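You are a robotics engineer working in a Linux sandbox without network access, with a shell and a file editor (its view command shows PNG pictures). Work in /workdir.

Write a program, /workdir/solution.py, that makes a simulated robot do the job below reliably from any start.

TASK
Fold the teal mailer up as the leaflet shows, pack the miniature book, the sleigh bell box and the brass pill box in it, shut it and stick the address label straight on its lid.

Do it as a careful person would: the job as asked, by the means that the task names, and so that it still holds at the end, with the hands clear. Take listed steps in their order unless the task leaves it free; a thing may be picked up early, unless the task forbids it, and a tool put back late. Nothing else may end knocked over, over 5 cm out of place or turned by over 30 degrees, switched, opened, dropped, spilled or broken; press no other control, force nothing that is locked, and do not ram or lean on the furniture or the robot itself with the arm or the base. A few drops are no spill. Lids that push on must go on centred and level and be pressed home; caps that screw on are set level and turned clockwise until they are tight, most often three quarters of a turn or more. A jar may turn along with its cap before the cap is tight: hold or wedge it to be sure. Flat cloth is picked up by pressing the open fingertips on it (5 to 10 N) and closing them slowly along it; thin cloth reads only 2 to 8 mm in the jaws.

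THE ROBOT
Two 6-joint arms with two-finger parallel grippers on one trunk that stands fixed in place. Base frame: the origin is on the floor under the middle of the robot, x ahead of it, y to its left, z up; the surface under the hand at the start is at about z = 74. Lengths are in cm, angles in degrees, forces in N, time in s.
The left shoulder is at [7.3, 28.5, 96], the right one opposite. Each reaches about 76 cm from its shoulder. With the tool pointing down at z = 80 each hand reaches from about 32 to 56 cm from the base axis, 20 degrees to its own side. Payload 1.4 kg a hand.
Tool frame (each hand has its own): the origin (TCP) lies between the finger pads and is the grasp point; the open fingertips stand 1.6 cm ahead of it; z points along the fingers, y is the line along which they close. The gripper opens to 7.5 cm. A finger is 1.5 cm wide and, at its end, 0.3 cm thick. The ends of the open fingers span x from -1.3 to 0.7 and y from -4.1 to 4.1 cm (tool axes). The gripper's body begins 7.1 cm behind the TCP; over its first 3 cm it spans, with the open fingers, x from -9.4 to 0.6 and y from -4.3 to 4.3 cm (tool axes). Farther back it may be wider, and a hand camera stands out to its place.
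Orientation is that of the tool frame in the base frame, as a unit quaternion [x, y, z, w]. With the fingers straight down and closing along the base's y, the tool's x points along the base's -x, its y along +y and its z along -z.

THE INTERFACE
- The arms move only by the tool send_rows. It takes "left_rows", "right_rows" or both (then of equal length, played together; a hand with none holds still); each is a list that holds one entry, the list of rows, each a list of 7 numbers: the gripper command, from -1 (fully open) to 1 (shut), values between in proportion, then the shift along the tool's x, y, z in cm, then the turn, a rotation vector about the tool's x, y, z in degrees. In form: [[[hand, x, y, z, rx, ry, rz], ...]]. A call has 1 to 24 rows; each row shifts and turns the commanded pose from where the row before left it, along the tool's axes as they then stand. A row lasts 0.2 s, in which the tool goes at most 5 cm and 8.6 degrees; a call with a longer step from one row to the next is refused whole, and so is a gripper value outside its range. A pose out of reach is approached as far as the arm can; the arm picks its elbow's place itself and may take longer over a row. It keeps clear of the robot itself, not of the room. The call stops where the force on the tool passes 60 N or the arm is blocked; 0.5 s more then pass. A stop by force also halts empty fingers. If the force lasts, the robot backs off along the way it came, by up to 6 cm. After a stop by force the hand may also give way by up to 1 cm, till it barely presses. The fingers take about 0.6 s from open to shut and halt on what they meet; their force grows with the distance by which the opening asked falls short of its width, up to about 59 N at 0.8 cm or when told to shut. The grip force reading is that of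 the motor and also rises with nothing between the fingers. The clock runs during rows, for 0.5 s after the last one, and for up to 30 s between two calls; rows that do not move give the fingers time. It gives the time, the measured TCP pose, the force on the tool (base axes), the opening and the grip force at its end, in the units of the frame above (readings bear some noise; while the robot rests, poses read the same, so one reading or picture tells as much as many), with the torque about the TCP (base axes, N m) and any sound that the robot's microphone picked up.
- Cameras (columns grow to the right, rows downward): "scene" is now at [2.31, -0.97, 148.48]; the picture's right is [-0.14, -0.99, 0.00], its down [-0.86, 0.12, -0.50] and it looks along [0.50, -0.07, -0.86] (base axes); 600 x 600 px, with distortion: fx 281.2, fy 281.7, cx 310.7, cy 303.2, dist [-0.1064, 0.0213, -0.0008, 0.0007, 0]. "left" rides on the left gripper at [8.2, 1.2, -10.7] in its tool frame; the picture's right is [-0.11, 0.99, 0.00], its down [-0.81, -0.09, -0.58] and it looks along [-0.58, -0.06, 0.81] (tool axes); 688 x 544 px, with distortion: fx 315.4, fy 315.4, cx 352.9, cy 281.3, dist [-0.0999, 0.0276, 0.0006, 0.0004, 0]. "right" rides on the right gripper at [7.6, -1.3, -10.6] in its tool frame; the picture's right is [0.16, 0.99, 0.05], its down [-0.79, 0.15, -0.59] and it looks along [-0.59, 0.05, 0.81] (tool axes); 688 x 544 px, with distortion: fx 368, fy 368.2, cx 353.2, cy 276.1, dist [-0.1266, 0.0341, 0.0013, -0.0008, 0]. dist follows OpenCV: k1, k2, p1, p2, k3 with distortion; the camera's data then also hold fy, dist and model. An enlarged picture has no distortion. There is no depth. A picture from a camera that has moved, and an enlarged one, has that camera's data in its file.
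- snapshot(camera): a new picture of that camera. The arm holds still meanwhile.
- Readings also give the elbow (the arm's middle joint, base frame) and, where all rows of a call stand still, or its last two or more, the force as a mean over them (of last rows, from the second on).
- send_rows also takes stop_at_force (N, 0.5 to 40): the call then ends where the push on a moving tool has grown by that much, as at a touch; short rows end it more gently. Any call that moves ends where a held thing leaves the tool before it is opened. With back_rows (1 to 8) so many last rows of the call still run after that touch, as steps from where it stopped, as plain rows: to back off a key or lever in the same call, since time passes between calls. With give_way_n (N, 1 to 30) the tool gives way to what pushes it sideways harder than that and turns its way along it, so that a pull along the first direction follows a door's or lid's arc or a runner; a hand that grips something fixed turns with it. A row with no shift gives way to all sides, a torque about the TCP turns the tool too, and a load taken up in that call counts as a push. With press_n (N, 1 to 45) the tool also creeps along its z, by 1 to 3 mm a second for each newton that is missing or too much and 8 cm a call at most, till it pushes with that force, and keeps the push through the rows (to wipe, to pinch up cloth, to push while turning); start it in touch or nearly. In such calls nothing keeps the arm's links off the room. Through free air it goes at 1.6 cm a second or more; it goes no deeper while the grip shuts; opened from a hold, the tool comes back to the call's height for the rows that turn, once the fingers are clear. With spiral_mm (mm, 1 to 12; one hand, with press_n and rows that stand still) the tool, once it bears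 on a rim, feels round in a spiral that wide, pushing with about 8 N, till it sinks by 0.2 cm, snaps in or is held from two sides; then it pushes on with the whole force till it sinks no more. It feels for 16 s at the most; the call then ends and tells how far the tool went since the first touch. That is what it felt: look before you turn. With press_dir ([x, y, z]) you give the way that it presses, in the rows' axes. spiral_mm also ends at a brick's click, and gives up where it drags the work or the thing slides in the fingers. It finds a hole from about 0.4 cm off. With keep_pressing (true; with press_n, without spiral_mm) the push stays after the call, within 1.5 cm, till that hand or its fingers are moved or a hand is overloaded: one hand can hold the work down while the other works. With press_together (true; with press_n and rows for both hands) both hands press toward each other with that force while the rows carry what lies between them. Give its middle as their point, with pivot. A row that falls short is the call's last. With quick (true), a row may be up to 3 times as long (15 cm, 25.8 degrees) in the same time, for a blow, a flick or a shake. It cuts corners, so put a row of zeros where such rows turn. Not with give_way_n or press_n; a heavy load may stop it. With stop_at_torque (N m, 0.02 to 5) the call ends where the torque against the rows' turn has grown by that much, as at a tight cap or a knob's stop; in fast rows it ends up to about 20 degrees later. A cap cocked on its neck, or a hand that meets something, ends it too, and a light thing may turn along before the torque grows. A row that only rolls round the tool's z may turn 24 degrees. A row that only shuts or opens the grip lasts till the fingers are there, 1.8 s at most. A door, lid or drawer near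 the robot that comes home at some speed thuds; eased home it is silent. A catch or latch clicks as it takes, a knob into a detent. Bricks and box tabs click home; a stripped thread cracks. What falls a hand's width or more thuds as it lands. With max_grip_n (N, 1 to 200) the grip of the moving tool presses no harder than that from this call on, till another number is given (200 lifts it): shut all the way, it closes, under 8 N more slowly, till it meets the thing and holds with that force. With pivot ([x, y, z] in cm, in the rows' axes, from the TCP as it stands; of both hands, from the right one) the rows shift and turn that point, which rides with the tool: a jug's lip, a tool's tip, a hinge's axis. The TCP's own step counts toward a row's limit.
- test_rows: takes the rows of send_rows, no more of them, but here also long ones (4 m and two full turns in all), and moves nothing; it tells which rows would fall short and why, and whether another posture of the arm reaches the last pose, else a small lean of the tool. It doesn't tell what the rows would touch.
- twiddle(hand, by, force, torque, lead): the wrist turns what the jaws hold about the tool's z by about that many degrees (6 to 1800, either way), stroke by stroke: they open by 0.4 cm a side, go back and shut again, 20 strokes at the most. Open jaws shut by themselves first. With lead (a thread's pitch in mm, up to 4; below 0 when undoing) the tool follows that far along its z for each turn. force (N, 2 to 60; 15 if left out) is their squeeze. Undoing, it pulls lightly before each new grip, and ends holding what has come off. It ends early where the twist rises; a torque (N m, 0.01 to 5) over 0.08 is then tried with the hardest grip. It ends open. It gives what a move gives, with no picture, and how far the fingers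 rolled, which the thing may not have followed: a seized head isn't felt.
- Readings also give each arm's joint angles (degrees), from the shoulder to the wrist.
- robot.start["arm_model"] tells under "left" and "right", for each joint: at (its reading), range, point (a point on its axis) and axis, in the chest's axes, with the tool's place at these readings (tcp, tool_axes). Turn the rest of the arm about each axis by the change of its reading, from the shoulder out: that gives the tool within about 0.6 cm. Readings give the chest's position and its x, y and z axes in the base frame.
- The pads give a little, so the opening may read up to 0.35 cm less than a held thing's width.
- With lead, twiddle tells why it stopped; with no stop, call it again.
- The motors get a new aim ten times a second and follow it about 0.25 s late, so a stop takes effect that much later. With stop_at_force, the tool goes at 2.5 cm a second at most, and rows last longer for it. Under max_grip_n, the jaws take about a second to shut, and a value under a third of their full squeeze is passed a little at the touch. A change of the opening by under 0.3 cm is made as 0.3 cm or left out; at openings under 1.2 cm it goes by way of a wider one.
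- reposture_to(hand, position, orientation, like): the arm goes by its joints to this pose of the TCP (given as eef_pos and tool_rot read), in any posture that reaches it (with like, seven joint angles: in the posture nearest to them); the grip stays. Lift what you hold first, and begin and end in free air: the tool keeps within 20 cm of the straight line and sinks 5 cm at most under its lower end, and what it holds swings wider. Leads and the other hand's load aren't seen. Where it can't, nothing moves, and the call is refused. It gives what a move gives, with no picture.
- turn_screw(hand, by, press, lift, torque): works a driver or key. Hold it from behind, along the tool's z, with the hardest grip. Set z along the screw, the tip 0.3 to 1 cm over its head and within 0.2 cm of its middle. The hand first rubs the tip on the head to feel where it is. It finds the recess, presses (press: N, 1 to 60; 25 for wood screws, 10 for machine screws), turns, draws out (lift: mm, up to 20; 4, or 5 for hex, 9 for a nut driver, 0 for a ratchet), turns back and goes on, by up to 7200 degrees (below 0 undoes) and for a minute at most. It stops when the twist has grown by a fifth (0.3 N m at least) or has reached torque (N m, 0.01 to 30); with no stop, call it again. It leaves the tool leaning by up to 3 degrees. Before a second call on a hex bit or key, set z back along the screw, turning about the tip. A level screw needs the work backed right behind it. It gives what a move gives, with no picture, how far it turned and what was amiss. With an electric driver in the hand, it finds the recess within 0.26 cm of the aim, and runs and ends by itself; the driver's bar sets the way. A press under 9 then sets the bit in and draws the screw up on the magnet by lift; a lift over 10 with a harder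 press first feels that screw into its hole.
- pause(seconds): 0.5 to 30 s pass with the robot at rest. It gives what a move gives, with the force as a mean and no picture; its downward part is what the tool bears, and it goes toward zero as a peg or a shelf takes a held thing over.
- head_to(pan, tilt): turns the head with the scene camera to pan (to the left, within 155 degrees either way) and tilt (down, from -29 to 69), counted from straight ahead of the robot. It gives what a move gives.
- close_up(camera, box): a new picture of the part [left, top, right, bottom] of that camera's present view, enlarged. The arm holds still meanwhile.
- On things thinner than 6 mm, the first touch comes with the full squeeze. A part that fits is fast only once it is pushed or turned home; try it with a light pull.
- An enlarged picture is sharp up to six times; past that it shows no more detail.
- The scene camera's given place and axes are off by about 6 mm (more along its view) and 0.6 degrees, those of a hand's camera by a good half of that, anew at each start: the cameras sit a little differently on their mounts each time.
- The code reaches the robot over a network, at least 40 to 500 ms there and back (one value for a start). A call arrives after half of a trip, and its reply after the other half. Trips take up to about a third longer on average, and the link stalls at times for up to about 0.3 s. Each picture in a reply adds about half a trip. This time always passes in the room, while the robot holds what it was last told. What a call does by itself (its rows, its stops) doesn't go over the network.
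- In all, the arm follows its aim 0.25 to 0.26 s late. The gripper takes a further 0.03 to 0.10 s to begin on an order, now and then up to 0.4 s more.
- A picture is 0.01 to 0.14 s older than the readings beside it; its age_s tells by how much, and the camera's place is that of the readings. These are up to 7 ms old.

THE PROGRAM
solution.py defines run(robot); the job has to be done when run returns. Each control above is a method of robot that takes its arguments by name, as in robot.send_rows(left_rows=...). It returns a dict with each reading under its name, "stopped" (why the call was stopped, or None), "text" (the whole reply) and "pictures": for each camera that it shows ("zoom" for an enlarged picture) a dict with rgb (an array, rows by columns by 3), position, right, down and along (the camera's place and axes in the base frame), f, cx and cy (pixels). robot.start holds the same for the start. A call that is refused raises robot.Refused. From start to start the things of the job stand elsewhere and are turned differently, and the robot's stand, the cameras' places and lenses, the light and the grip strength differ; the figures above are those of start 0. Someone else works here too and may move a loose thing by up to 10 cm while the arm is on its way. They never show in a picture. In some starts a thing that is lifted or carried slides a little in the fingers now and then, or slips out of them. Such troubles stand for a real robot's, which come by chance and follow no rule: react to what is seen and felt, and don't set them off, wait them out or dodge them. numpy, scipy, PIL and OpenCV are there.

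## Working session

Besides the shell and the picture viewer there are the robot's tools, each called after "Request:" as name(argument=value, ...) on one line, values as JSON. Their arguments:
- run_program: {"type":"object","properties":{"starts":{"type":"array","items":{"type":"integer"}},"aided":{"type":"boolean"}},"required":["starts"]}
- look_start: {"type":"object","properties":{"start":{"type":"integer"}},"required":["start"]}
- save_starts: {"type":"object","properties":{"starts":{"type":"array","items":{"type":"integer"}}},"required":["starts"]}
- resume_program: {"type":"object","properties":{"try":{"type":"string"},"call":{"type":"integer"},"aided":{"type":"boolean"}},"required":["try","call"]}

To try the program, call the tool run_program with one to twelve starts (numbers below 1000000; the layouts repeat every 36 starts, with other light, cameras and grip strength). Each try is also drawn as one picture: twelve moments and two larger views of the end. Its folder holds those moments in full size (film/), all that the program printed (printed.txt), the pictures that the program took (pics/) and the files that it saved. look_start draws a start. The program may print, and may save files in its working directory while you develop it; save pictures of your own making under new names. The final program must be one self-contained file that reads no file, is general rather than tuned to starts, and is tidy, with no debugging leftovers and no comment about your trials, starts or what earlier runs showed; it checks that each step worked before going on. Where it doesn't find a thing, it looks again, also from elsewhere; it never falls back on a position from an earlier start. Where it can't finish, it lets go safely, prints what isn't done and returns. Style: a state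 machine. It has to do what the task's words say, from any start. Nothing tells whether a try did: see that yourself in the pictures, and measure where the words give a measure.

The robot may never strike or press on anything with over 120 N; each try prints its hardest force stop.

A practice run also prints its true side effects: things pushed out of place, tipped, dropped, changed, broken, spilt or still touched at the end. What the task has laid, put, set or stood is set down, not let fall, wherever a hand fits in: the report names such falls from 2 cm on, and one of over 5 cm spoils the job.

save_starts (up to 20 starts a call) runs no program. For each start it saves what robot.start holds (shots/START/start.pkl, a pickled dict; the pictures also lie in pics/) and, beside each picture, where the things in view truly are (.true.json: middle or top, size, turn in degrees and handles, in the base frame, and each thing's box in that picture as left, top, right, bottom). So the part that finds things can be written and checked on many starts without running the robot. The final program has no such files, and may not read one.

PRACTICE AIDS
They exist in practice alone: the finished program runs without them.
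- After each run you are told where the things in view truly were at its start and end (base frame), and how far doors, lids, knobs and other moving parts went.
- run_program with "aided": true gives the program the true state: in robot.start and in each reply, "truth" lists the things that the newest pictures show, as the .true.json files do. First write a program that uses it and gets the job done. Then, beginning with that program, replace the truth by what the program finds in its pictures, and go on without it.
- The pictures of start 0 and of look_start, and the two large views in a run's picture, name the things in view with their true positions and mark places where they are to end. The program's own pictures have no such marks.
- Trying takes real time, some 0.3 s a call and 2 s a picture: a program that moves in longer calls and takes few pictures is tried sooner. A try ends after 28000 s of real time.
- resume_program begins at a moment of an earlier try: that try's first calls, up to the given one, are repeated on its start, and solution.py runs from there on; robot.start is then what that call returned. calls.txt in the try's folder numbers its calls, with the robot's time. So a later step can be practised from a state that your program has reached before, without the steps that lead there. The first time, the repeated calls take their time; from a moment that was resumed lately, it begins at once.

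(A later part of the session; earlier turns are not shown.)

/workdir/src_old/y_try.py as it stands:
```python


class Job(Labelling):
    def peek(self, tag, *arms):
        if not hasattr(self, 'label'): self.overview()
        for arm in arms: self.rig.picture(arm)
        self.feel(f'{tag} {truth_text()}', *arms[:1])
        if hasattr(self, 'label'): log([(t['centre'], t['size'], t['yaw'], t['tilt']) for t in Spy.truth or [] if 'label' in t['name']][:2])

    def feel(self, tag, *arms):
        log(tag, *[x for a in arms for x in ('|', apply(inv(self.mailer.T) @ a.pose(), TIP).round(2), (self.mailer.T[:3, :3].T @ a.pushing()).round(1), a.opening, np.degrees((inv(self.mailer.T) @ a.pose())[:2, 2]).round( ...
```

```bash
cd /workdir && cat src/f_job.py src/g_0hand.py
```

```text
def hand(lean=(0, 0), heading=0.0):
    """Fingers down with the gripper's bulge toward the heading, the top leaning by degrees toward (x, y)."""
    return turn([-lean[1], lean[0], 0], 1.0) @ turn(Z, heading) @ DOWN


def tip_at(point, R, spot=TIP):
    """The tool pose that puts a spot of the hand at a point."""
    return pose(R, point - R @ spot)


def polar(size, degrees):
    return size * np.array([math.cos(math.radians(degrees)), math.sin(math.radians(degrees))])


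def backed(station, distance):
    """A station drawn back along the fingers."""
    return Station(station.pose @ pose(p=-distance * Z), station.opening)


def raised(station, height):
    return Station(pose(p=height * Z) @ station.pose, station.opening)


TABLE = block((-200, 200), (-200, 200), (-10, 0))
# Where a hand looks at the blank from: shift from its middle, lean and heading, as for the right hand.
VIEWS = (((0, 0, 14), (-10, -5), 20), ((-6, -6, 10), (0, 0), -20), ((-9, -10, 8), (-20, -20), -50),
         ((6, -10, 7), (-5, 10), 0), ((12, 0, 12), (-25, -10), 30), ((3, 7, 6), (-10, -25), 60),
         ((-5, 6, 10), (10, -20), 95), ((-12, 0, 6), (-25, 0), 120), ((-6, -8, 6), (15, -10), 80),
         ((-10, -3, 7), (0, -35), 10))


class Bench:
    """What the robot knows of its work, and the moves and looks that all steps share."""

    def __init__(self, robot):
        self.rig = Rig(robot)
        self.arms = self.rig.arms
        self.scene = self.mailer = self.label = None
        self.table, self.fixtures, self.attempt = 74.0, {}, 0

    def obstacles(self, arm=None):
        """The table, the mailer, what stands around it and, for an arm, the other arm's gripper."""
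        boxes = [(pose(p=self.table * Z), TABLE), *self.fixtures.values()]
        if self.mailer:
            boxes += zip(self.mailer.places(), OUTLINES)
        if arm:
            other = self.arms[-arm.side]
            boxes += [(other.aim, block((-10, 1.5), (-5.5, 5.5), (-21, -4))),
                      (other.aim, other.camera_at + block((-8, 3), (-3, 3), (-3, 3)))]
        return Boxes(boxes)

    def swing(self, goals, speed=18.0):
        """Brings hands to their stations or plain poses through free air."""
        ways = {}
        for arm, goal in goals.items():
            T, grip, _ = goal if isinstance(goal, Station) else Station(goal)
            grip = arm.grip if grip is None else grip
            end, spare = arm.joints_for(arm.within_reach(T))
            if spare < 0.5:
                raise Trouble(f"the {arm.name} hand cannot reach its station (joints {end.round()})")
            ways[arm] = [Station(arm.at(q), grip, np.zeros(3)) for q in arm.way(end, grip, self.obstacles(arm), speed)]
        rows = max(map(len, ways.values()))
        self.rig.follow({arm: way + way[-1:] * (rows - len(way)) for arm, way in ways.items()}, {})

    def rest(self, *arms):
        """Takes hands up and aside, out of the head's view."""
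        self.swing({arm: pose(hand((-15, 10 * arm.side)), (28, -47 * arm.side, 103)) for arm in arms})
        for arm in arms:
            if arm.adrift:
                log('anchor', arm.name, arm.reading[:3, 3])
                self.rig.anchor(arm)
                log('anchored', arm.reading[:3, 3])

    def overview(self):
        """An enlarged picture of the mailer from the head."""
        pixels = self.scene.project(np.vstack([*map(apply, self.mailer.places(), OUTLINES)]))
        middle, half = (pixels.min(0) + pixels.max(0)) / 2, np.ptp(pixels, axis=0).max() / 2 + 18
        return self.rig.picture(box=np.clip([*middle - half, *middle + half], 0, len(self.scene.rgb)))

    def look(self, ranges=(), slide=1.5, arms=()):
        """Measures the mailer's place and angles anew; ranges bound the creases that may have moved."""
        T, angles, results = self.mailer.T, self.mailer.angles, []
        for lost in (False, True):
            self.mailer.T, self.mailer.angles = T, dict(angles)
            if lost:
                search_mailer(self.mailer, self.rig.picture(), 16, range(-48, 49, 8))
            pictures = [self.overview(), *map(self.rig.picture, arms)]
            expected, matched = track_mailer(self.mailer, pictures, slide, dict(ranges))
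            log('LOOK', self.mailer.T[:2, 3].round(1), round(rotvec(self.mailer.T)[2], 1), fmt({k: self.mailer.angles[k] for k in ranges}, -1), f'{matched.sum()}/{expected.sum():.0f}', *[f'{nm(n)}:{b}/{a:.0f}' for n, a, b in zip(NAMES, expected, matched) if n in ranges and b < .5 * a], '| true', truth_text())
            results.append((matched.sum() - 0.2 * expected.sum(), self.mailer.T, self.mailer.angles))
            if matched.sum() >= 0.45 * expected.sum():
                return
        merit, self.mailer.T, self.mailer.angles = max(results, key=lambda result: result[0])
        if merit < 0:
            self.mailer.T, self.mailer.angles = T, angles
            raise Trouble("the mailer is lost from sight")

    def turn_head(self, pan, tilt):
        self.rig.take(self.rig.robot.head_to(pan=pan, tilt=tilt))
        self.scene = self.rig.picture()

    def find_blank(self):
        """Finds the flat blank, and by its known shape the table's height and the head camera's aim."""
        self.rest(*self.arms.values())
        self.turn_head(*((0, 62), (20, 55), (-20, 55))[self.attempt % 3])
        mailer = Mailer(pose(p=(42, 0, self.table)))
        if search_mailer(mailer, self.scene, 32, range(0, 360, 8)) < 0.45:
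            return False
        self.mailer = mailer
        view = self.overview()
        given = view.T
        expected, matched, _ = fit_mailer(mailer, [view], 3.0, {}, [(1.5, 0.7)], (2.5, 1.5, 0.8, 0.4, 0.2))
        shift = pose(p=given[:3, 3] - view.T[:3, 3])
        mailer.T = shift @ mailer.T
        log('blank', mailer.T[:3, 3], rotvec(mailer.T)[2], matched.sum(), expected.sum(), truth_text())
        if matched.sum() < 0.4 * expected.sum():
            return False
        self.table, self.rig.scene_mount = mailer.T[2, 3], inv(given) @ shift @ view.T
        return True

    def find_label(self, picture):
        """Finds the label on its feeder in a picture from the head."""
        rough, _ = match_label(picture, pose(p=(42, 28, self.table + FEEDER_HIGH)), 36, 0.4, range(-180, 1, 10))
        self.label, match = match_label(picture, rough, 2, 0.2, [*map(sum, product(range(0, 360, 90), range(-9, 10, 3)))])
        self.fixtures["feeder"] = self.label, np.vstack([FEEDER, LABEL])
        log('label', self.label[:3, 3], rotvec(self.label)[2], match, true_of('address label'))
        return match > 0.33

    def survey(self):
        """Finds what stands around the blank: the label's feeder, the tray and the open carton."""
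        if self.attempt:
            self.turn_head(*((12, 58), (-12, 58), (0, 52))[self.attempt % 3])
            self.look()
        self.scene = picture = self.rig.picture()
        brown = coloured(picture, BROWN)
        tops = [find_thing(picture, thing, pose(p=(42, -30, self.table + 2)), 34, 0.25) for thing in THINGS]
        middles = [found[0][:2, 3] for found in tops if found]
        if len(middles) < 2:
            return False
        near, matches = pose(p=(*np.mean(middles, 0), self.table)), []
        for tray in (0.94 * TRAY, TRAY, 1.07 * TRAY):
            solids = [(1.0, tray), (0.0, tray * [0.84, 0.9, 0] + 0.6 * Z)]
            T, match = match_sketch(picture, brown, solids, near, 5, 0.3, range(0, 180, 5))
            matches.append((match, (T, tray * [1, 1, 2])))
        self.fixtures["tray"] = max(matches, key=lambda found: found[0])[1]
        T, match = match_sketch(picture, brown, [(1.0, CARTON)], pose(p=(64, 34, self.table)), 24, 0.6, range(0, 180, 15))
        if match > 0.45:
            self.fixtures["carton"] = T, CARTON
        log({k: (T[:2, 3].round(1), round(rotvec(T)[2])) for k, (T, _) in self.fixtures.items()}, match, true_of('order tray'))
        return self.find_label(picture)

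    def calibrate(self, s):
        """Looks at the blank from many poses with one hand and fits that arm's errors."""
        arm, pictures, place = self.arms[s], [], self.mailer.T
        arm.sightings, arm.errors, arm.camera_at = [], 0 * arm.errors, arm.given_mount[:3, 3]
        arm.aim, obstacles = arm.pose(), self.obstacles()
        for shift, lean, heading in VIEWS:
            middle = apply(place, (0, 5, 0)) + np.multiply(shift, (1, s, 1))
            views = [arm.within_reach(pose(hand(np.multiply(lean, (1, s)), s * heading * share), middle + extra), TIP, 6, 50)
                     for extra in (0, 4 * X, 5 * Z, 9 * X, 5 * (X + Z + s * Y), 14 * X) for share in (1, 0.6)]
            self.swing({arm: Station(max(views, key=lambda T: min(arm.room(T, obstacles), 3)), OPEN)})
            self.rig.wait()
            pictures.append(self.rig.picture(arm))
            reaches = (4.0, 3.0, 2.0) * (len(arm.sightings) < 2) + (1.5, 0.8, 0.4, 0.2, 0.2)
            expected, matched, spread = fit_mailer(self.mailer, pictures[-1:], 0.0, {}, [(2.0, 5.0)], reaches)
            log(arm.name, int(expected.sum()), matched.sum(), 'miss', pictures[-1].T[:3, 3] - (arm.pose() @ arm.mount())[:3, 3])
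            if matched.sum() > max(80, 0.4 * expected.sum()):
                arm.sightings.append((arm.kinematics.solve(arm.reading)[0], arm.play(), pictures[-1].T, spread[3:, 3:]))
                arm.calibrate()
                arm.aim = arm.pose()
        for _ in range(3):
            arm.camera_at = sight_fingertips(arm, pictures)
            arm.calibrate()
        log(len(arm.sightings), 'camera', arm.camera_at - arm.given_mount[:3, 3], 'zeros', arm.errors[:6].round(1))
        self.rest(arm)
        self.look()
        return len(arm.sightings) >= 6 and apart(place, self.mailer.T)[0] < 0.4


def sided(side, outward, back, heading=90.0):
    """A hand's orientation in the mailer's frame, given for the right hand and mirrored for the left."""
    return hand((side * outward, back), 90 + side * (heading - 90))


def pointing(wrist, bulge):
    """The orientation with the wrist in one direction from the fingertips and the bulge toward another."""
    z = -unit(wrist)
    x = -unit(bulge - z * (z @ bulge))
    return np.c_[x, np.cross(z, x), z]


def fingertip(R, toward, opening):
    """The inner corner of the finger that lies farther along a direction."""
    return TIP + np.sign(R[:, 1] @ toward) * opening / 2 * Y


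class Crease:
    """Places and directions about one panel's crease, in the mailer's frame."""

    def __init__(self, name, angles, along):
        parent, point, outward, _ = PANELS[name]
        place = folded(angles)[parent]
        self.centre = apply(place, np.array([*point, CARD / 2]) + along * np.abs(np.cross(outward, Z)))
        self.flat, self.up = place[:3, :3] @ outward, place[:3, 2]

    def out(self, angle):
        return polar(1, angle) @ [self.flat, self.up]

    def at(self, angle, radius, lift=0.0):
        return self.centre + radius * self.out(angle) + lift * self.out(angle + 90)


# Free space that the hands need beside the mailer, as balls (x, y, z, radius) in its frame.
ROOM_FOR_EARS = [(-24, y, 7, 4) for y in (-14, -6, 6)] + [(-23, 14, 7, 3), (-29, 12, 14, 3)]
ROOM_FOR_FLAP = [(26, y, 1, 1.2) for y in (-2, 2)] + [(32, y, 7, 3) for y in (-12, -6, 0, 8)]
ROOM_FOR_PACKING = [(19, y, 1, 3) for y in (-6, 0, 6, 12)]
ROOM_FOR_LID = [(-27, y, 12.5, 3) for y in (2, 8, 14)] + [(-16, y, 3, 3) for y in (-6, 0, 6)]


class Handling(Bench):
    """Ways to hold the mailer, to move it about and to get under its flat panels."""

    def station(self, point, R, opening=None, push=(0, 0, 0), spot=TIP):
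        """A station that is given in the mailer's frame."""
        return Station(self.mailer.T @ tip_at(point, R, spot), opening, self.mailer.T[:3, :3] @ push)

    def pin(self, arm, point, R, opening=0.0, force=26.0):
        """Presses the mailer onto the table with a hand's fingertips."""
        point = np.array([*point, CARD][:3])
        for _ in range(3):
            place = self.mailer.T
            self.swing({arm: self.station(point + 6 * Z - 4 * R[:, 2], R, opening)})
            self.look(slide=1.0)
            if apart(place, self.mailer.T)[0] < 1.5:
                break
        self.rig.move({arm: [self.station(point + 1.5 * Z, R)]})
        self.rig.move({arm: [self.station(point, R), self.station(point - 0.025 * force * Z, R, push=-force * Z)]}, 4)

    def withdraw(self, *sides):
        """Takes hands to rest one after the other, first lifting one that pins the mailer."""
        for arm in map(self.arms.get, sides):
            if arm.push[2] < 0:
                self.rig.move({arm: [pose(p=shift) @ arm.aim for shift in (0.6 * Z, 2 * Z, 7 * Z - 4 * arm.aim[:3, 2])]})
            self.rest(arm)

    def work(self, arm, stations, speed):
        """Moves one hand while the other, which pins the mailer, leans against half of its push."""
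        other = self.arms[-arm.side]
        braces = [Station(other.aim, None, np.r_[-0.5 * np.asarray(push)[:2], other.push[2]]) for _, _, push in stations]
        self.rig.move({arm: stations, other: braces}, speed)

    def pry(self, arm, crease, length, leaning, force, angle):
        """Lifts a flat panel by the friction of a finger pad on its edge; leaning gives the hand's orientation."""
        low = crease.centre * [1, 1, 0] - 0.1 * Z

        def edge(out, up, inward=0.0, down=0.0):
            return self.station(low + out * crease.flat + up * Z, R, 3.0, -inward * crease.flat - down * Z, spot)

        def lifted(a, out, share):
            push = share * (force * min(0.25, 0.017 * a) * crease.out(a + 90) - thrust * crease.out(a))
            return self.station(crease.at(a, out, -0.12), R, 3.0, push, spot)

        for lean, thrust in ((0, force), (4 - 7 * (self.attempt % 2), 1.15 * force)):
            R = leaning(lean)
            spot, radius = fingertip(R, crease.flat, 3.0), length - 0.06 * thrust
            self.swing({arm: edge(length + 1.0, 4.0)})
            self.work(arm, [edge(length + 0.8, 0.4), edge(length + 0.6, 0.1, 0, 0.5)], 3)
            self.feel('down', arm)
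            self.work(arm, [edge(length - 0.2, 0.05, 1.5, down) for down in (0.5, 0, 1.5, 0, 1.5, 0, 2)], 1.5)
            self.feel('touch', arm)
            self.work(arm, [edge(radius, 0, thrust, down) for down in np.linspace(3, 0, 6)], 3)
            self.feel('pushed', arm)
            self.work(arm, [lifted(a, radius, 1) for a in (2, *np.linspace(5, angle, 5))], 0.8)
            held = -arm.pushing() @ self.mailer.T[:3, :3] @ crease.out(angle) > 0.6 * thrust
            self.peek(f'pry {held}', arm)
            self.work(arm, [lifted(0.6 * angle, length, 0.3), lifted(0.6 * angle, length + 1.5, 0)], 3)
            if held:
                return
            self.look(slide=1.0)
        raise Trouble("a panel does not come up from the table")

    def clearance(self, room):
        """A function that tells for a place by how much the mailer and the room beside it run into things."""
        places = np.array([*folded(self.mailer.angles).values()])
        rim = [(*apply(places[k], point), 1.2) for point, k in zip(RIM[::5], RIM_PANEL[::5])]
        balls = np.array([ball for ball in rim if math.hypot(*ball[:2]) > 10] + list(room))
        pillars = [(Boxes([(frame, np.vstack([corners + 99 * Z, corners - 99 * Z]))]),
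                    apply(frame, corners)[:, 2].max() - self.table) for frame, corners in self.fixtures.values()]

        def crowding(T):
            overlap = np.max([np.minimum(balls[:, 3] - pillar.gaps(apply(T, balls[:, :3])), 4 * (top + balls[:, 3] - balls[:, 2]))
                              for pillar, top in pillars], axis=0)
            return sum(part.max(initial=0) ** 2 for part in (overlap[balls[:, 0] > 0], overlap[balls[:, 0] <= 0]))

        return crowding

    def best_place(self, ideal, room, yaws=(0,)):
        """The place near an ideal one that leaves the most room."""
        crowding = self.clearance(room)

        def shifted(x, y, yaw):
            return twist([x, y, 0, 0, 0, yaw], ideal[:3, 3]) @ ideal

        return shifted(*min(product(range(-1, 4), range(-20, 23), yaws),
                            key=lambda move: crowding(shifted(*move)) + np.square(np.divide(move, (3, 18, 6))).sum()))

    def drag(self, goal, across, height=CARD, force=6.0):
        """Slides the mailer to a place with both hands' fingertips pressed on it, either side of its middle."""
        start = self.mailer.T
        slide, spin = (goal - start)[:3, 3], math.radians(rotvec(inv(start) @ goal)[2])
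        friction = 0.3 * force / (math.hypot(*slide, 11 * spin) + 0.1)

        def on(arm, share, lift, down=0.0, pull=0.0):
            T = between(start, goal, share)
            lever = arm.side * T[:3, :3] @ across
            push = pull * friction * (slide + 11 ** 2 * spin * np.cross(Z, lever) / (lever @ lever)) - down * Z
            return Station(tip_at(T[:3, 3] + lever + (height + lift) * Z, turns[arm]), 0.0, push)

        def merit(arm, R):
            turns[arm] = R
            return min(1.5, *(arm.room(on(arm, share, lift).pose, obstacles[share]) for share in (0, 1) for lift in (0, 7)))

        def both(steps, speed):
            self.rig.move({arm: [on(arm, *step) for step in steps] for arm in turns}, speed)

        turns, obstacles = {}, {}
        for share, self.mailer.T in ((1, goal), (0, start)):
            obstacles[share] = self.obstacles()
        for s, arm in self.arms.items():
            turns[arm] = max((turn(Z, -90) @ sided(s, *option) for option in
                              ((14, -27), (25, -15, 150), (25, -4, 165), (25, 8, 150), (20, 18, 120))), key=partial(merit, arm))
        self.swing({arm: on(arm, 0, 8) for arm in turns})
        both([(0, 1.2)], 10)
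        both([(0, 0), (0, -0.25, force)], 5)
        both([(t, -0.25, force, 1) for t in np.linspace(0, 1, 7)], 5)
        self.feel('drag', *turns)
        for _ in range(2):
            short = {arm: (apply(arm.aim, TIP) - apply(arm.pose(), TIP)) * [1, 1, 0] for arm in turns}
            self.rig.move({arm: [Station(arm.aim, 0.0, arm.push + 1.6 * np.clip(short[arm], -1, 1))] * 3 for arm in turns})
        both([(1, -0.25, force), (1, 1)], 3)
        both([(1, 8)], 12)
        self.mailer.T = goal
        self.rest(*turns)
        self.look(slide=3)

    def work_place(self, nearest, span, room):
        """A place nearby, within a span from right to left if it can be, where the mailer faces the robot."""
        self.look()
        x, y = np.clip(apply(self.mailer.T, 5 * Y)[:2] - (5, 0), (nearest, span[0]), (42, span[1]))
        goal = self.best_place(pose(turn(Z, -90), (x, y, self.table)), room, range(-9, 10, 3))
        log('goal', goal[:2, 3], rotvec(goal)[2])
        return goal

    def lies_at(self, goal, slack=1.0):
        return np.divide(apart(self.mailer.T, goal), (1.3, 3.5)).max() < slack

    def place_blank(self):
        """Turns the blank to face the robot, stroke by stroke, and slides it to where it has room."""
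        goal, slack = self.work_place(39, (-3, 5), ROOM_FOR_EARS + ROOM_FOR_FLAP), 1.0
        for _ in range(8):
            if self.lies_at(goal, slack):
                return True
            step, askew = goal, apart(self.mailer.T, goal)[1]
            if askew > 40:
                middle = pose(p=5 * Y)
                step = self.best_place(between(self.mailer.T @ middle, goal @ middle, 1 / math.ceil(askew / 40)) @ inv(middle), [])
            elif self.lies_at(goal, 4):
                slack += 0.5
            self.drag(step, between(self.mailer.T, step, 0.5)[:3, :3].T @ (-8 * Y))
        return False
```

```bash
cd /workdir && cat src/g_fold.py src/k_main.py src/y_try.py src/z_dev.py
```

```text
class Folding(Handling):
    """The steps that turn the blank into an open box."""

    def raise_front(self):
        arm, crease, R = self.rig.right, Crease("front", {}, 5.0), hand((20, -16), 180)

        def on(a, radius, push=0.0):
            return self.station(crease.at(a, radius, -0.3 * (a > 5)), R, 0.0, push * crease.out(max(a + 90, 135)))

        self.look({"front": (0, 100)})
        self.pin(self.rig.left, (3.5, 4.8), hand((-40, -3), 75), force=28)
        if self.mailer.angles["front"] < 14:
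            self.pry(arm, crease, 6.24, lambda lean: hand((12, -6 - lean), 195), 15.5, 32)
        else:
            self.swing({arm: on(25, 9.0)})
        self.work(arm, [on(15, 8.5), on(1, 7.2), on(1, 6.3)], 4)
        self.work(arm, [on(12, 5.9, 4), on(22, 5.7, 6), *(on(a, 5.4, 6.5) for a in (35, 50, 70)),
                        *(on(a, 5.2, 5 + self.attempt) for a in (90, 105, 120, 130, 141))], 3)
        self.peek('over', arm)
        self.rig.wait(15)
        self.work(arm, [on(a, 5.0) for a in range(140, 59, -20)] + [backed(on(60, 5.0), 5)], 6)
        self.withdraw(1, -1)
        self.look({"front": (0, 110)})
        return self.mailer.angles["front"] > 68

    def lift_wing(self):
        """Bends the lid's right wing up a little, so that the fingers can take hold of it."""
        arm, wing = self.rig.right, ("wing", 1)
        self.look({"back": (0, 100), wing: (-10, 60)})
        if self.mailer.angles["back"] < 10:
            self.pin(self.rig.left, (-5, 17), hand((-25, -28), 75))
            self.pry(arm, Crease(wing, {}, 18.3), 5.33, lambda lean: turn(Y, 8 + lean) @ hand((0, -28), 90), 10, 50)
            self.rig.move({arm: [pose(p=4 * Z) @ arm.aim]})
            self.withdraw(-1)
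            self.look({wing: (0, 60)}, arms=[arm])
        return max(self.mailer.angles["back"] + 5, self.mailer.angles[wing]) > 15

    def on_wing(self, back, depth=2.3, opening=0.0, push=0.0):
        """The right hand's station on the lid's wing, by which it turns the back wall like a page."""
        wing, skew = (np.interp(back, (0, 30, 60, 90, 115, 140), row) for row in ((29, 22, 14, 10, -2, -16), (-15, -12, -2, 10, 17, 22)))
        places = folded({"back": back, "lid": 3 * push, ("wing", 1): wing})
        R = places["wing", 1][:3, :3] @ pointing(turn(Z, skew) @ X, Y)
        point, push = apply(places["wing", 1], (14.05 - depth, 18.6, CARD / 2)), push * places["lid"][:3, 2]
        return max((self.station(point, turn(Z, -swerve) @ R, opening, push) for swerve in range(0, 25, 3)),
                   key=lambda station: min(self.rig.right.joints_for(station.pose)[1], 8))

    def raise_back(self):
        arm, back = self.rig.right, max(self.mailer.angles["back"], 0)
        R = turn(X, back) @ turn(Y, -np.interp(back, (0, 60), (30, 12))) @ pointing(turn(Z, np.interp(back, (20, 90), (-15, 10))) @ X, Y)
        edge = Crease(("wing", 1), self.mailer.angles, 18.1).at(self.mailer.angles["wing", 1], 5.33, -0.55 - 0.8 * (back > 10))

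        def near(depth, opening):
            return self.station(edge + depth * R[:, 2], R, opening, spot=fingertip(R, turn(X, back) @ -Z, opening))

        self.pin(self.rig.left, (-4, -1), hand((-25, -22), 85))
        self.swing({arm: near(-3, 3.0)})
        self.work(arm, [near(-1, 3.0), near(2.2, 3.0)], 3)
        self.rig.move({arm: [near(2.2, 1.2), *[self.on_wing(back)] * 6]}, 2, max_grip_n=18)
        self.peek('pinched', arm)
        if arm.opening < 0.1:
            raise Trouble("the fingers miss the lid's wing")
        self.work(arm, [self.on_wing(max(angle, back), push=2.6) for angle in (8, 20, 30, 45, 60, 78)], 5)
        self.peek(78, arm)
        self.work(arm, [self.on_wing(60, push=1), self.on_wing(max(42, back))], 5)
        self.mailer.angles.update({"back": max(42, back), ("wing", 1): 19})
        self.withdraw(-1)
        self.pin(self.rig.left, (-21.8, -0.6), hand((-17, 0), 0), OPEN, 30)
        self.work(arm, [self.on_wing(max(angle, back), push=2.3) for angle in (55, 70, 85, 100, 115, 128, 139)], 5)
        self.peek(139, arm)
        self.rig.wait(12)
        self.work(arm, [self.on_wing(angle) for angle in (130, 115, 100, 85)], 6)
        self.rig.move({arm: [self.on_wing(85, opening=2.5)] * 4 + [self.on_wing(85, -3, 2.5)]}, 6, max_grip_n=200)
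        self.mailer.angles["back"] = 78
        self.withdraw(1, -1)
        self.look({"front": (50, 110), "back": (0, 110), ("wing", 1): (-20, 40)}, 3)
        return self.mailer.angles["back"] > 64

    def push_ear(self, ear, over):
        """Swings an ear to an angle, holds it there and lets it spring back."""
        (kind, s), arm, start = ear, self.arms[ear[1]], self.mailer.angles[ear]
        front = kind == "front ear"
        crease = Crease(ear, self.mailer.angles, -7.0 if front else 7.0)
        leans = ((40, -12, 98), (55, -8, 120)) if front else ((42, 5, 93), (50, -33, 53))

        def on(angle, gap=0.0, force=0.0, radius=4.3):
            R = sided(s, *(np.interp(angle, (0, 160), pair) for pair in zip(*leans)))
            return self.station(crease.at(angle, radius, -0.6 - gap), R, 0.0, force * crease.out(angle + 90))

        self.swing({arm: raised(on(start, 1.0, radius=8), 3)})
        self.work(arm, [on(start, 1.0), on(start)], 6)
        self.work(arm, [on(angle, force=1.5) for angle in np.linspace(start + 12, over, 8)], 4)
        self.rig.wait(5)
        self.work(arm, [on(angle) for angle in np.linspace(over - 15, 70, 4)] + [backed(on(70), 7)], 7)

    def fold_ears(self, s):
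        ears = {("front ear", s): 152, ("back ear", s): 162}
        self.pin(self.arms[-s], (-2.5 * s, -1), sided(-s, 0, -25), 5.0)
        for ear, over in ears.items():
            if self.mailer.angles[ear] < 80:
                self.push_ear(ear, over)
                self.mailer.angles[ear] = 92
        self.withdraw(s, -s)
        self.look({"front": (50, 100), "back": (50, 100), **dict.fromkeys(ears, (0, 130))})
        return all(self.mailer.angles[ear] >= 80 for ear in ears)

    def behind_flap(self, s, angle, radius=10.3, force=0.0):
        """The shut fingertips' station on a circle about a side flap's lowest crease."""
        crease, R = Crease(("outer", s), {}, -0.3), sided(s, np.interp(angle, (20, 110), (38, 20)), -22)
        return self.station(crease.at(angle, radius), R, 0.0, force * crease.out(angle + 90))

    def look_at_side(self, s):
        self.look({("outer", s): (0, 92), ("top", s): (0, 100), ("inner", s): (0, 110)})

    def lift_flap(self, s):
        """Pries up a side flap's outer half and gets the fingertips under it, while the other hand pins."""
        arm, on, angles = self.arms[s], partial(self.behind_flap, s), self.mailer.angles
        if 2 * angles["outer", s] + angles["top", s] + angles["inner", s] < 20:
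            self.pry(arm, Crease(("top", s), {}, 0), 6.67, lambda lean: sided(s, 10 + lean, -2), 7.5, 55)
        else:
            self.swing({arm: on(20, 16.5)})
        self.work(arm, [on(15, 15.5), on(2, 14.2), on(2.5, 11.8), on(10, 10.5, 1.5)], 5)
        self.work(arm, [on(angle, force=1.5) for angle in (20, 35, 50)], 4)

    def press_ears(self, s):
        """Stands the front and back walls upright by pressing down on the two ears of one side."""
        arm, ears = self.arms[s], [("front ear", s), ("back ear", s)]
        start = {name: self.mailer.angles[name] for name in ("front", "back")}

        def spots(share, along):
            places = folded({**self.mailer.angles, **{name: a + share * (87 - a) for name, a in start.items()}})
            x, y = np.array([12.42, 11.76]) + along * np.array([2.48, -1.36])
            return [apply(places[ear], (s * x, way * y, CARD / 2)) for ear, way in zip(ears, (-1, 1))]

        along = next(t for t in np.arange(0.3, 1, 0.02) if np.linalg.norm(np.subtract(*spots(0, t))) < 7.6)

        def on(share, lift=0.0, force=0.0):
            near, far = spots(share, along)
            R = sided(s, 18, 0, 180)
            R = turn(np.cross(Y, unit(far - near)), 57.3) @ R
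            return self.station((near + far) / 2 + (lift - 0.025 * force) * Z, R, np.linalg.norm(far - near) - 0.25, -force * Z)

        self.swing({arm: on(0, 7)})
        self.rig.move({arm: [on(0, 1.0)]})
        self.rig.move({arm: [on(0), *(on(share, 0, 9 + 5 * share) for share in np.linspace(0, 1, 8))]}, 2)
        self.peek('pressed', arm)
        self.look({"front": (60, 100), "back": (60, 100)}, arms=self.arms.values())
        if not all(80 < self.mailer.angles[name] < 95 for name in start):
            raise Trouble("the front and back walls do not stand upright")

    def roll_side(self, s):
        """Stands a side wall up and rolls its inner half over the ears, while the other hand holds the mailer."""
        arm, self.rig.clicks = self.arms[s], 0

        def rolling(angle, lean, gap=9.0, force=2.5):
            top = min(angle * 0.6, 90)
            roll = Crease(("inner", s), {("outer", s): 89, ("top", s): top}, -0.3)
            point, R = roll.at(angle - top, np.interp(angle, (120, 160), (4.6, 5.0)), -0.15), sided(s, lean, -25)
            opening = min(OPEN, (HALF_LONG + CARD / 2 + gap - s * point[0]) / math.cos(math.radians(lean)))
            return self.station(point, R, opening, force * roll.out(angle - top + 90) * [angle < 90, 1, 1], fingertip(R, -s * X, opening))

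        def gathering(angle, force=0.0):
            crease, R = Crease(("outer", s), {}, -0.3), sided(s, np.interp(angle, (40, 89), (45, 18)), -25)
            return self.station(crease.at(angle, 5.0, -0.2), R, OPEN, force * crease.out(angle + 90), fingertip(R, s * X, OPEN))

        def pinching(opening, lean, down=0.0):
            R = sided(s, -lean, -25)
            return self.station((9.0 * s, -0.3, 2.2), R, opening, 0.1 * lean * s * X - down * Z, fingertip(R, -s * X, max(opening, 1.2)))

        if self.curled(s):
            start = self.mailer.angles["outer", s]
            self.swing({arm: raised(gathering(start - 25), 7)})
            self.work(arm, [gathering(start - 25), gathering(start - 5)], 6)
            self.work(arm, [gathering(angle, 2.5) for angle in np.linspace(start + 5, 89, 4)], 3)
        else:
            self.work(arm, [self.behind_flap(s, angle, force=force) for angle, force in ((60, 0), (80, 0.7), (95, 1), (108, 1.2))], 4)
            self.work(arm, [rolling(62, 15, force=1.5)], 1.5)
            self.work(arm, [rolling(75, 14), rolling(95, 12)], 3)
        self.peek('rolling', arm)
        self.work(arm, [rolling(105, 10, 0), rolling(120, 7, 0), rolling(135, 4, 0.1), rolling(150, 1, 0.2),
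                        *[rolling(162, 0, 0.3, 1.5)] * 3], 2)
        for force in (24, 36, 50):
            self.rig.move({arm: [pinching(0.0, 3)] * 8}, 1, max_grip_n=force)
            self.peek('squeezed', arm)
            if arm.opening < 1.3:
                break
        else:
            raise Trouble("a side wall does not roll over")
        self.mailer.angles.update({"front": 89, "back": 90, ("outer", s): 90, ("top", s): 90, ("inner", s): 90,
                                   ("front ear", s): 90, ("back ear", s): 90})
        self.withdraw(-s)
        self.rig.move({arm: [pinching(0.0, 6, 7)] * 6 + [pinching(0.0, 9, 7)] * 6}, 2)
        self.rig.move({arm: [pinching(1.4, 9, 7)] * 3}, 2)
        self.rig.move({arm: [pinching(1.7, 9, 4)] * 2 + [pinching(2.2, 8), self.on_wall(s, 5.0, 2.0), self.on_wall(s, 5.0, 9)]}, 5, max_grip_n=200)
        self.withdraw(s)

    def curled(self, s):
        return self.mailer.angles["top", s] + self.mailer.angles["inner", s] > 70

    def first_side(self):
        arm = self.rig.right
        self.look({(ear, s): (70, 120) for ear in ("front ear", "back ear") for s in (-1, 1)})
        self.look_at_side(1)
        if not self.curled(1):
            self.pin(self.rig.left, (-2, -0.5), sided(-1, 20, -25))
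            self.lift_flap(1)
            self.work(arm, [self.behind_flap(1, angle, force=1.5) for angle in (65, 80, 95)], 4)
            self.work(arm, [self.behind_flap(1, angle) for angle in (80, 60, 40)], 8)
            self.withdraw(-1)
        self.look({"front": (50, 100), "back": (50, 100), ("outer", 1): (0, 90), ("top", 1): (0, 100)})
        self.press_ears(-1)
        self.roll_side(1)
        return self.seat(1)

    def second_side(self):
        self.look_at_side(-1)
        self.pin(self.rig.right, (4, -0.5), sided(1, 7, -23))
        if not self.curled(-1):
            self.lift_flap(-1)
        self.roll_side(-1)
        return self.seat(-1)

    def seat(self, s):
        """Presses a rolled wall down so that its tabs go through the floor; tells whether they hold."""
        def top(along, z, force=0):
            return self.station((s * 9.25, along, z), sided(s, -3, -20, 180), 0.0, -force * Z)

        self.look()
        self.swing({self.arms[s]: top(-0.3, 12)})
        self.rig.move({self.arms[s]: [top(-0.3, 7.4)]})
        self.rig.move({self.arms[s]: [top(-0.3, 6.5, 10)] * 3 + [top(-0.3, 6.1, 22)] * 5}, 2)
        self.rig.move({self.arms[s]: [top(-0.3, 6.7), top(-0.3, 11)]})
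        self.withdraw(s)
        self.look_at_side(s)
        log('clicks', self.rig.clicks)
        angles = self.mailer.angles
        if self.rig.clicks < 2 and (angles["outer", s] < 82 or angles["top", s] + angles["inner", s] < 170):
            return False
        angles.update({("outer", s): 90, ("top", s): 93, ("inner", s): 86})
        return True

    def on_wall(self, s, opening, height=3.0):
        """A hand's station astride the finished wall of its side."""
        return self.station((s * EAR_X, -0.3, height), sided(s, 0, -25), opening)

    def slide_box(self, span, room):
        """Takes the box by its right wall and slides it, facing the robot, to where it has room."""
        arm, goal = self.rig.right, self.work_place(40.5, span, room)
        if not self.lies_at(goal, 1.2):
            self.swing({arm: self.on_wall(1, 5.0, 11)})
            self.rig.move({arm: [self.on_wall(1, 5.0)]}, 6)
            self.rig.move({arm: [self.on_wall(1, 0.0)] * 8}, max_grip_n=22)
            self.mailer.T = goal
            self.rig.move({arm: [self.on_wall(1, 0.0)] * 4}, 5)
            self.rig.move({arm: [self.on_wall(1, 5.0)] * 5 + [self.on_wall(1, 5.0, 11)]}, max_grip_n=200)
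            self.withdraw(1)
            self.look()
        return self.lies_at(goal, 2)


# A state's action, which tells whether its check passed, and the state to go back to if not (None: itself).
State = namedtuple("State", "action fallback", defaults=(None,))
ATTEMPTS = 4


class Job(Labelling):
    """The state machine: each state that passes its check leads to the next one."""

    def states(self):
        return {
            "find the blank": State(self.find_blank),
            "survey the table": State(self.survey),
            "calibrate the left arm": State(partial(self.calibrate, -1)),
            "calibrate the right arm": State(partial(self.calibrate, 1)),
            "lay the blank ready": State(self.place_blank),
            "raise the front wall": State(self.raise_front),
            "lift the lid's wing": State(self.lift_wing),
            "raise the back wall": State(self.raise_back, "lift the lid's wing"),
            "square the mailer up": State(self.place_blank),
            "fold the right ears in": State(partial(self.fold_ears, 1)),
            "fold the left ears in": State(partial(self.fold_ears, -1)),
            "roll the right side over": State(self.first_side),
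            "make room on the left": State(partial(self.slide_box, (-10, 3), np.multiply(ROOM_FOR_FLAP, (-1, 1, 1, 1)))),
            "roll the left side over": State(self.second_side),
            "make room for packing": State(partial(self.slide_box, (-7, 4), ROOM_FOR_PACKING + ROOM_FOR_LID)),
            "pack the pill box": State(partial(self.pack, PILL_BOX, 0)),
            "pack the sleigh bell box": State(partial(self.pack, BELL_BOX, -1)),
            "pack the book": State(partial(self.pack, BOOK, 1)),
            "make room for the lid": State(partial(self.slide_box, (-8, 5), ROOM_FOR_LID)),
            "fold the right wing": State(partial(self.fold_wing, 1)),
            "fold the left wing": State(partial(self.fold_wing, -1)),
            "fold the tuck flap": State(self.fold_tuck),
            "lower the lid": State(self.lower_lid),
            "shut the lid": State(self.close_lid),
            "turn the box to the label": State(self.face_label),
            "peel the label": State(self.peel_label),
            "lay the label on the lid": State(self.lay_label, "peel the label"),
            "press the label down straight": State(self.press_label),
        }

    def let_go(self):
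        """Sets down what a hand carries, frees both hands and takes them to rest."""
        for arm in sorted(self.arms.values(), key=lambda arm: -arm.push[2]):
            T, opening = arm.pose(), min(arm.opening + 1.5, OPEN) if 0.02 < arm.opening - arm.grip else None
            if arm.grip == 0 and arm.opening > 3:
                T = pose(p=(self.table + 0.8 - apply(T, TIP)[2]) * Z) @ T
                with suppress(Trouble):
                    self.rig.move({arm: [T]}, 3, stop_at_force=12)
                T = arm.pose()
            with suppress(Trouble):
                if T[2, 3] < self.table + 24:
                    self.rig.move({arm: [T, *[Station(T, opening)] * 3, pose(p=2 * Z - 6 * T[:3, 2]) @ T]}, 4, max_grip_n=200)
            with suppress(Trouble, self.rig.robot.Refused):
                self.rest(arm)

    def run(self, name=None, stop=None):
        states = self.states()
        names, failures = list(states), dict.fromkeys(states, 0)
        name = name or names[0]
        while name and name != stop:
            self.attempt = failures[name]
            log('STATE', name, self.attempt or '')
            try:
                passed = states[name].action()
            except (Trouble, self.rig.robot.Refused) as trouble:
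                log('TROUBLE', [f'{f.name}:{f.lineno}' for f in traceback.extract_tb(trouble.__traceback__)][1:], trouble)
                print(f"Trouble trying to {name}: {trouble}")
                self.let_go()
                passed = False
            failures[name] += not passed
            if failures[name] >= ATTEMPTS:
                self.let_go()
                print("Not done: " + ", ".join(names[names.index(name):][:1]))
                return
            name = [*names, None][names.index(name) + 1] if passed else states[name].fallback or name
            self.checkpoint(name)


def _peek(self, tag, *arms):
    self.overview()
    if PEEK: [self.rig.picture(arm) for arm in arms]
    self.feel(f'{tag} {truth_text()}', *arms[:1])
def _feel(self, tag, *arms):
    log(tag, *[x for a in arms for x in ('|', apply(inv(self.mailer.T) @ a.pose(), TIP).round(1), (self.mailer.T[:3, :3].T @ a.pushing()).round(1), a.opening)])
def _checkpoint(self, name):
    self.rig.wait(); pickle.dump((name, plain(self)), open(f'ck{Spy.n:03d}.pkl', 'wb'))
def true_of(name): return [(*t['centre'], t['yaw'], t['tilt']) for t in Spy.truth or [] if name in t['name']][-1:]
Job.peek, Job.feel, Job.checkpoint, PEEK = _peek, _feel, _checkpoint, False


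import pickle, traceback, time, glob
np.set_printoptions(precision=2, suppress=True, linewidth=220)
LOG = None
def log(*a):
    global LOG
    if LOG is None: LOG = open('log.txt', 'w')
    print(f'[{Spy.n}]', *[round(float(x), 2) if isinstance(x, (float, np.floating)) else x for x in a], file=LOG, flush=True)
SHORT = {'front wall': 'front', 'back wall': 'back', 'lid': 'lid', 'tuck flap': 'tuck'}
for _w, _s in (('left', -1), ('right', 1)):
    SHORT.update({f'{_w} outer wall': ('outer', _s), f'{_w} wall top': ('top', _s), f'{_w} inner wall': ('inner', _s), f'{_w} front ear': ('front ear', _s), f'{_w} back ear': ('back ear', _s), f'{_w} lid wing': ('wing', _s)})
def nm(n): return n if isinstance(n, str) else {'outer': 'O', 'top': 'T', 'inner': 'I', 'front ear': 'FE', 'back ear': 'BE', 'wing': 'W'}[n[0]] + 'l r'[n[1] + 1]
def fmt(a, least=.9): return ' '.join(f'{nm(n)}={a[n]:.0f}' for n in NAMES if n in a and abs(a[n]) > least)
def truth_text():
    a, m = parse(Spy.truth)
    return fmt({k: v for k, v in a.items() if abs(v - 90) > 6 or k in ('lid', 'tuck') or k[0] == 'wing'}, 2.5) + (f" @{m['centre'][0]},{m['centre'][1]},{m['yaw']:.0f}" + f" tilt{m['tilt']}" * (m['tilt'] > 0) if m else '')
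def parse(truth):
    a, m = {}, None
    for t in truth or []:
        if t['name'][12:] in SHORT and t['name'].startswith('teal'): a[SHORT[t['name'][12:]]] = t['now']
        if t['name'] == 'teal mailer': m = t
    return a, m
class Spy:
    n = 0; truth = None; still = False
    def __init__(s, robot): s.r = robot; s.start = robot.start; s.Refused = robot.Refused
    def __getattr__(s, name):
        def f(**k):
            r = getattr(s.r, name)(**k); Spy.n += 1
            if r['pictures']:
                Spy.truth = (Spy.truth if Spy.still else []) + (r.get('truth') or [])
            Spy.still = bool(r['pictures'])
            extra = [l for l in r['text'].splitlines() if not l.startswith(('left_', 'right_', 'clock', 'chest', 'head pan', 'stops so far', 'left joints allow', 'right joints allow'))]
            if extra and not r['pictures']: log('TEXT', extra)
            return r
        return f
_pic = Rig.picture
def _picture(self, arm=None, box=None):
    p = _pic(self, arm, box); tag = f'p{Spy.n:03d}_{arm.name[0] if arm else "s"}'
    cv2.imwrite(tag + '.jpg', p.rgb[..., ::-1], [cv2.IMWRITE_JPEG_QUALITY, 97, cv2.IMWRITE_JPEG_SAMPLING_FACTOR, cv2.IMWRITE_JPEG_SAMPLING_FACTOR_444])
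    m = JOB.mailer
    pickle.dump(dict(T=p.T, focal=p.focal, centre=p.centre, dist=p.dist, hidden=cv2.imencode('.png', p.hidden)[1], truth=Spy.truth, M=m and (m.T, dict(m.angles)), hands={a.side: (a.pose(), a.opening) for a in self.arms.values()}), open(tag + '.pk', 'wb'))
    return p
Rig.picture = _picture
def plain(o):
    if type(o).__module__ == Arm.__module__ and not isinstance(o, type): return {'__c': type(o).__name__, **{k: plain(v) for k, v in vars(o).items() if k not in ('robot', 'teal', 'arm', 'arms')}}
    return o
def unplain(d):
    if isinstance(d, dict) and '__c' in d:
        o = object.__new__(globals()[d['__c']]); vars(o).update({k: unplain(v) for k, v in d.items() if k != '__c'}); return o
    return d
def restore(path, robot):
    state, d = pickle.load(open(path, 'rb')); job = unplain(d)
    job.arms = job.rig.arms = {-1: job.rig.left, 1: job.rig.right}; job.rig.robot = robot; vars(job.rig).setdefault('clicks', 0)
    return state, job
def run(robot):
    global JOB
    robot = Spy(robot)
    if robot.start.get('clock', 1) > 0:
        clock = lambda r: float(open(f'/workdir/runs/{r[0]}/calls.txt').readlines()[int(r[1]) - 1].split()[1])
        r = min([(x + '::').split(':') for x in RESUME.split()], key=lambda r: abs(clock(r) - robot.start['clock']))
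        state, job = restore(f'/workdir/runs/{r[0]}/ck{int(r[1]):03d}.pkl', robot); Spy.n = int(r[1]); state, stop = r[2].replace('_', ' ') or FROM or state, r[3].replace('_', ' ') or STOP
    else:
        state, stop, job = None, STOP, Job(robot)
    JOB = job
    full = lambda n: n and next(k for k in job.states() if n in k)
    try:
        job.run(full(state), full(stop) or None)
        log('END cpu', time.process_time())
    except Exception:
        log('\n'.join(l for l in traceback.format_exc().splitlines() if l.strip(' ~^'))[-700:])
```

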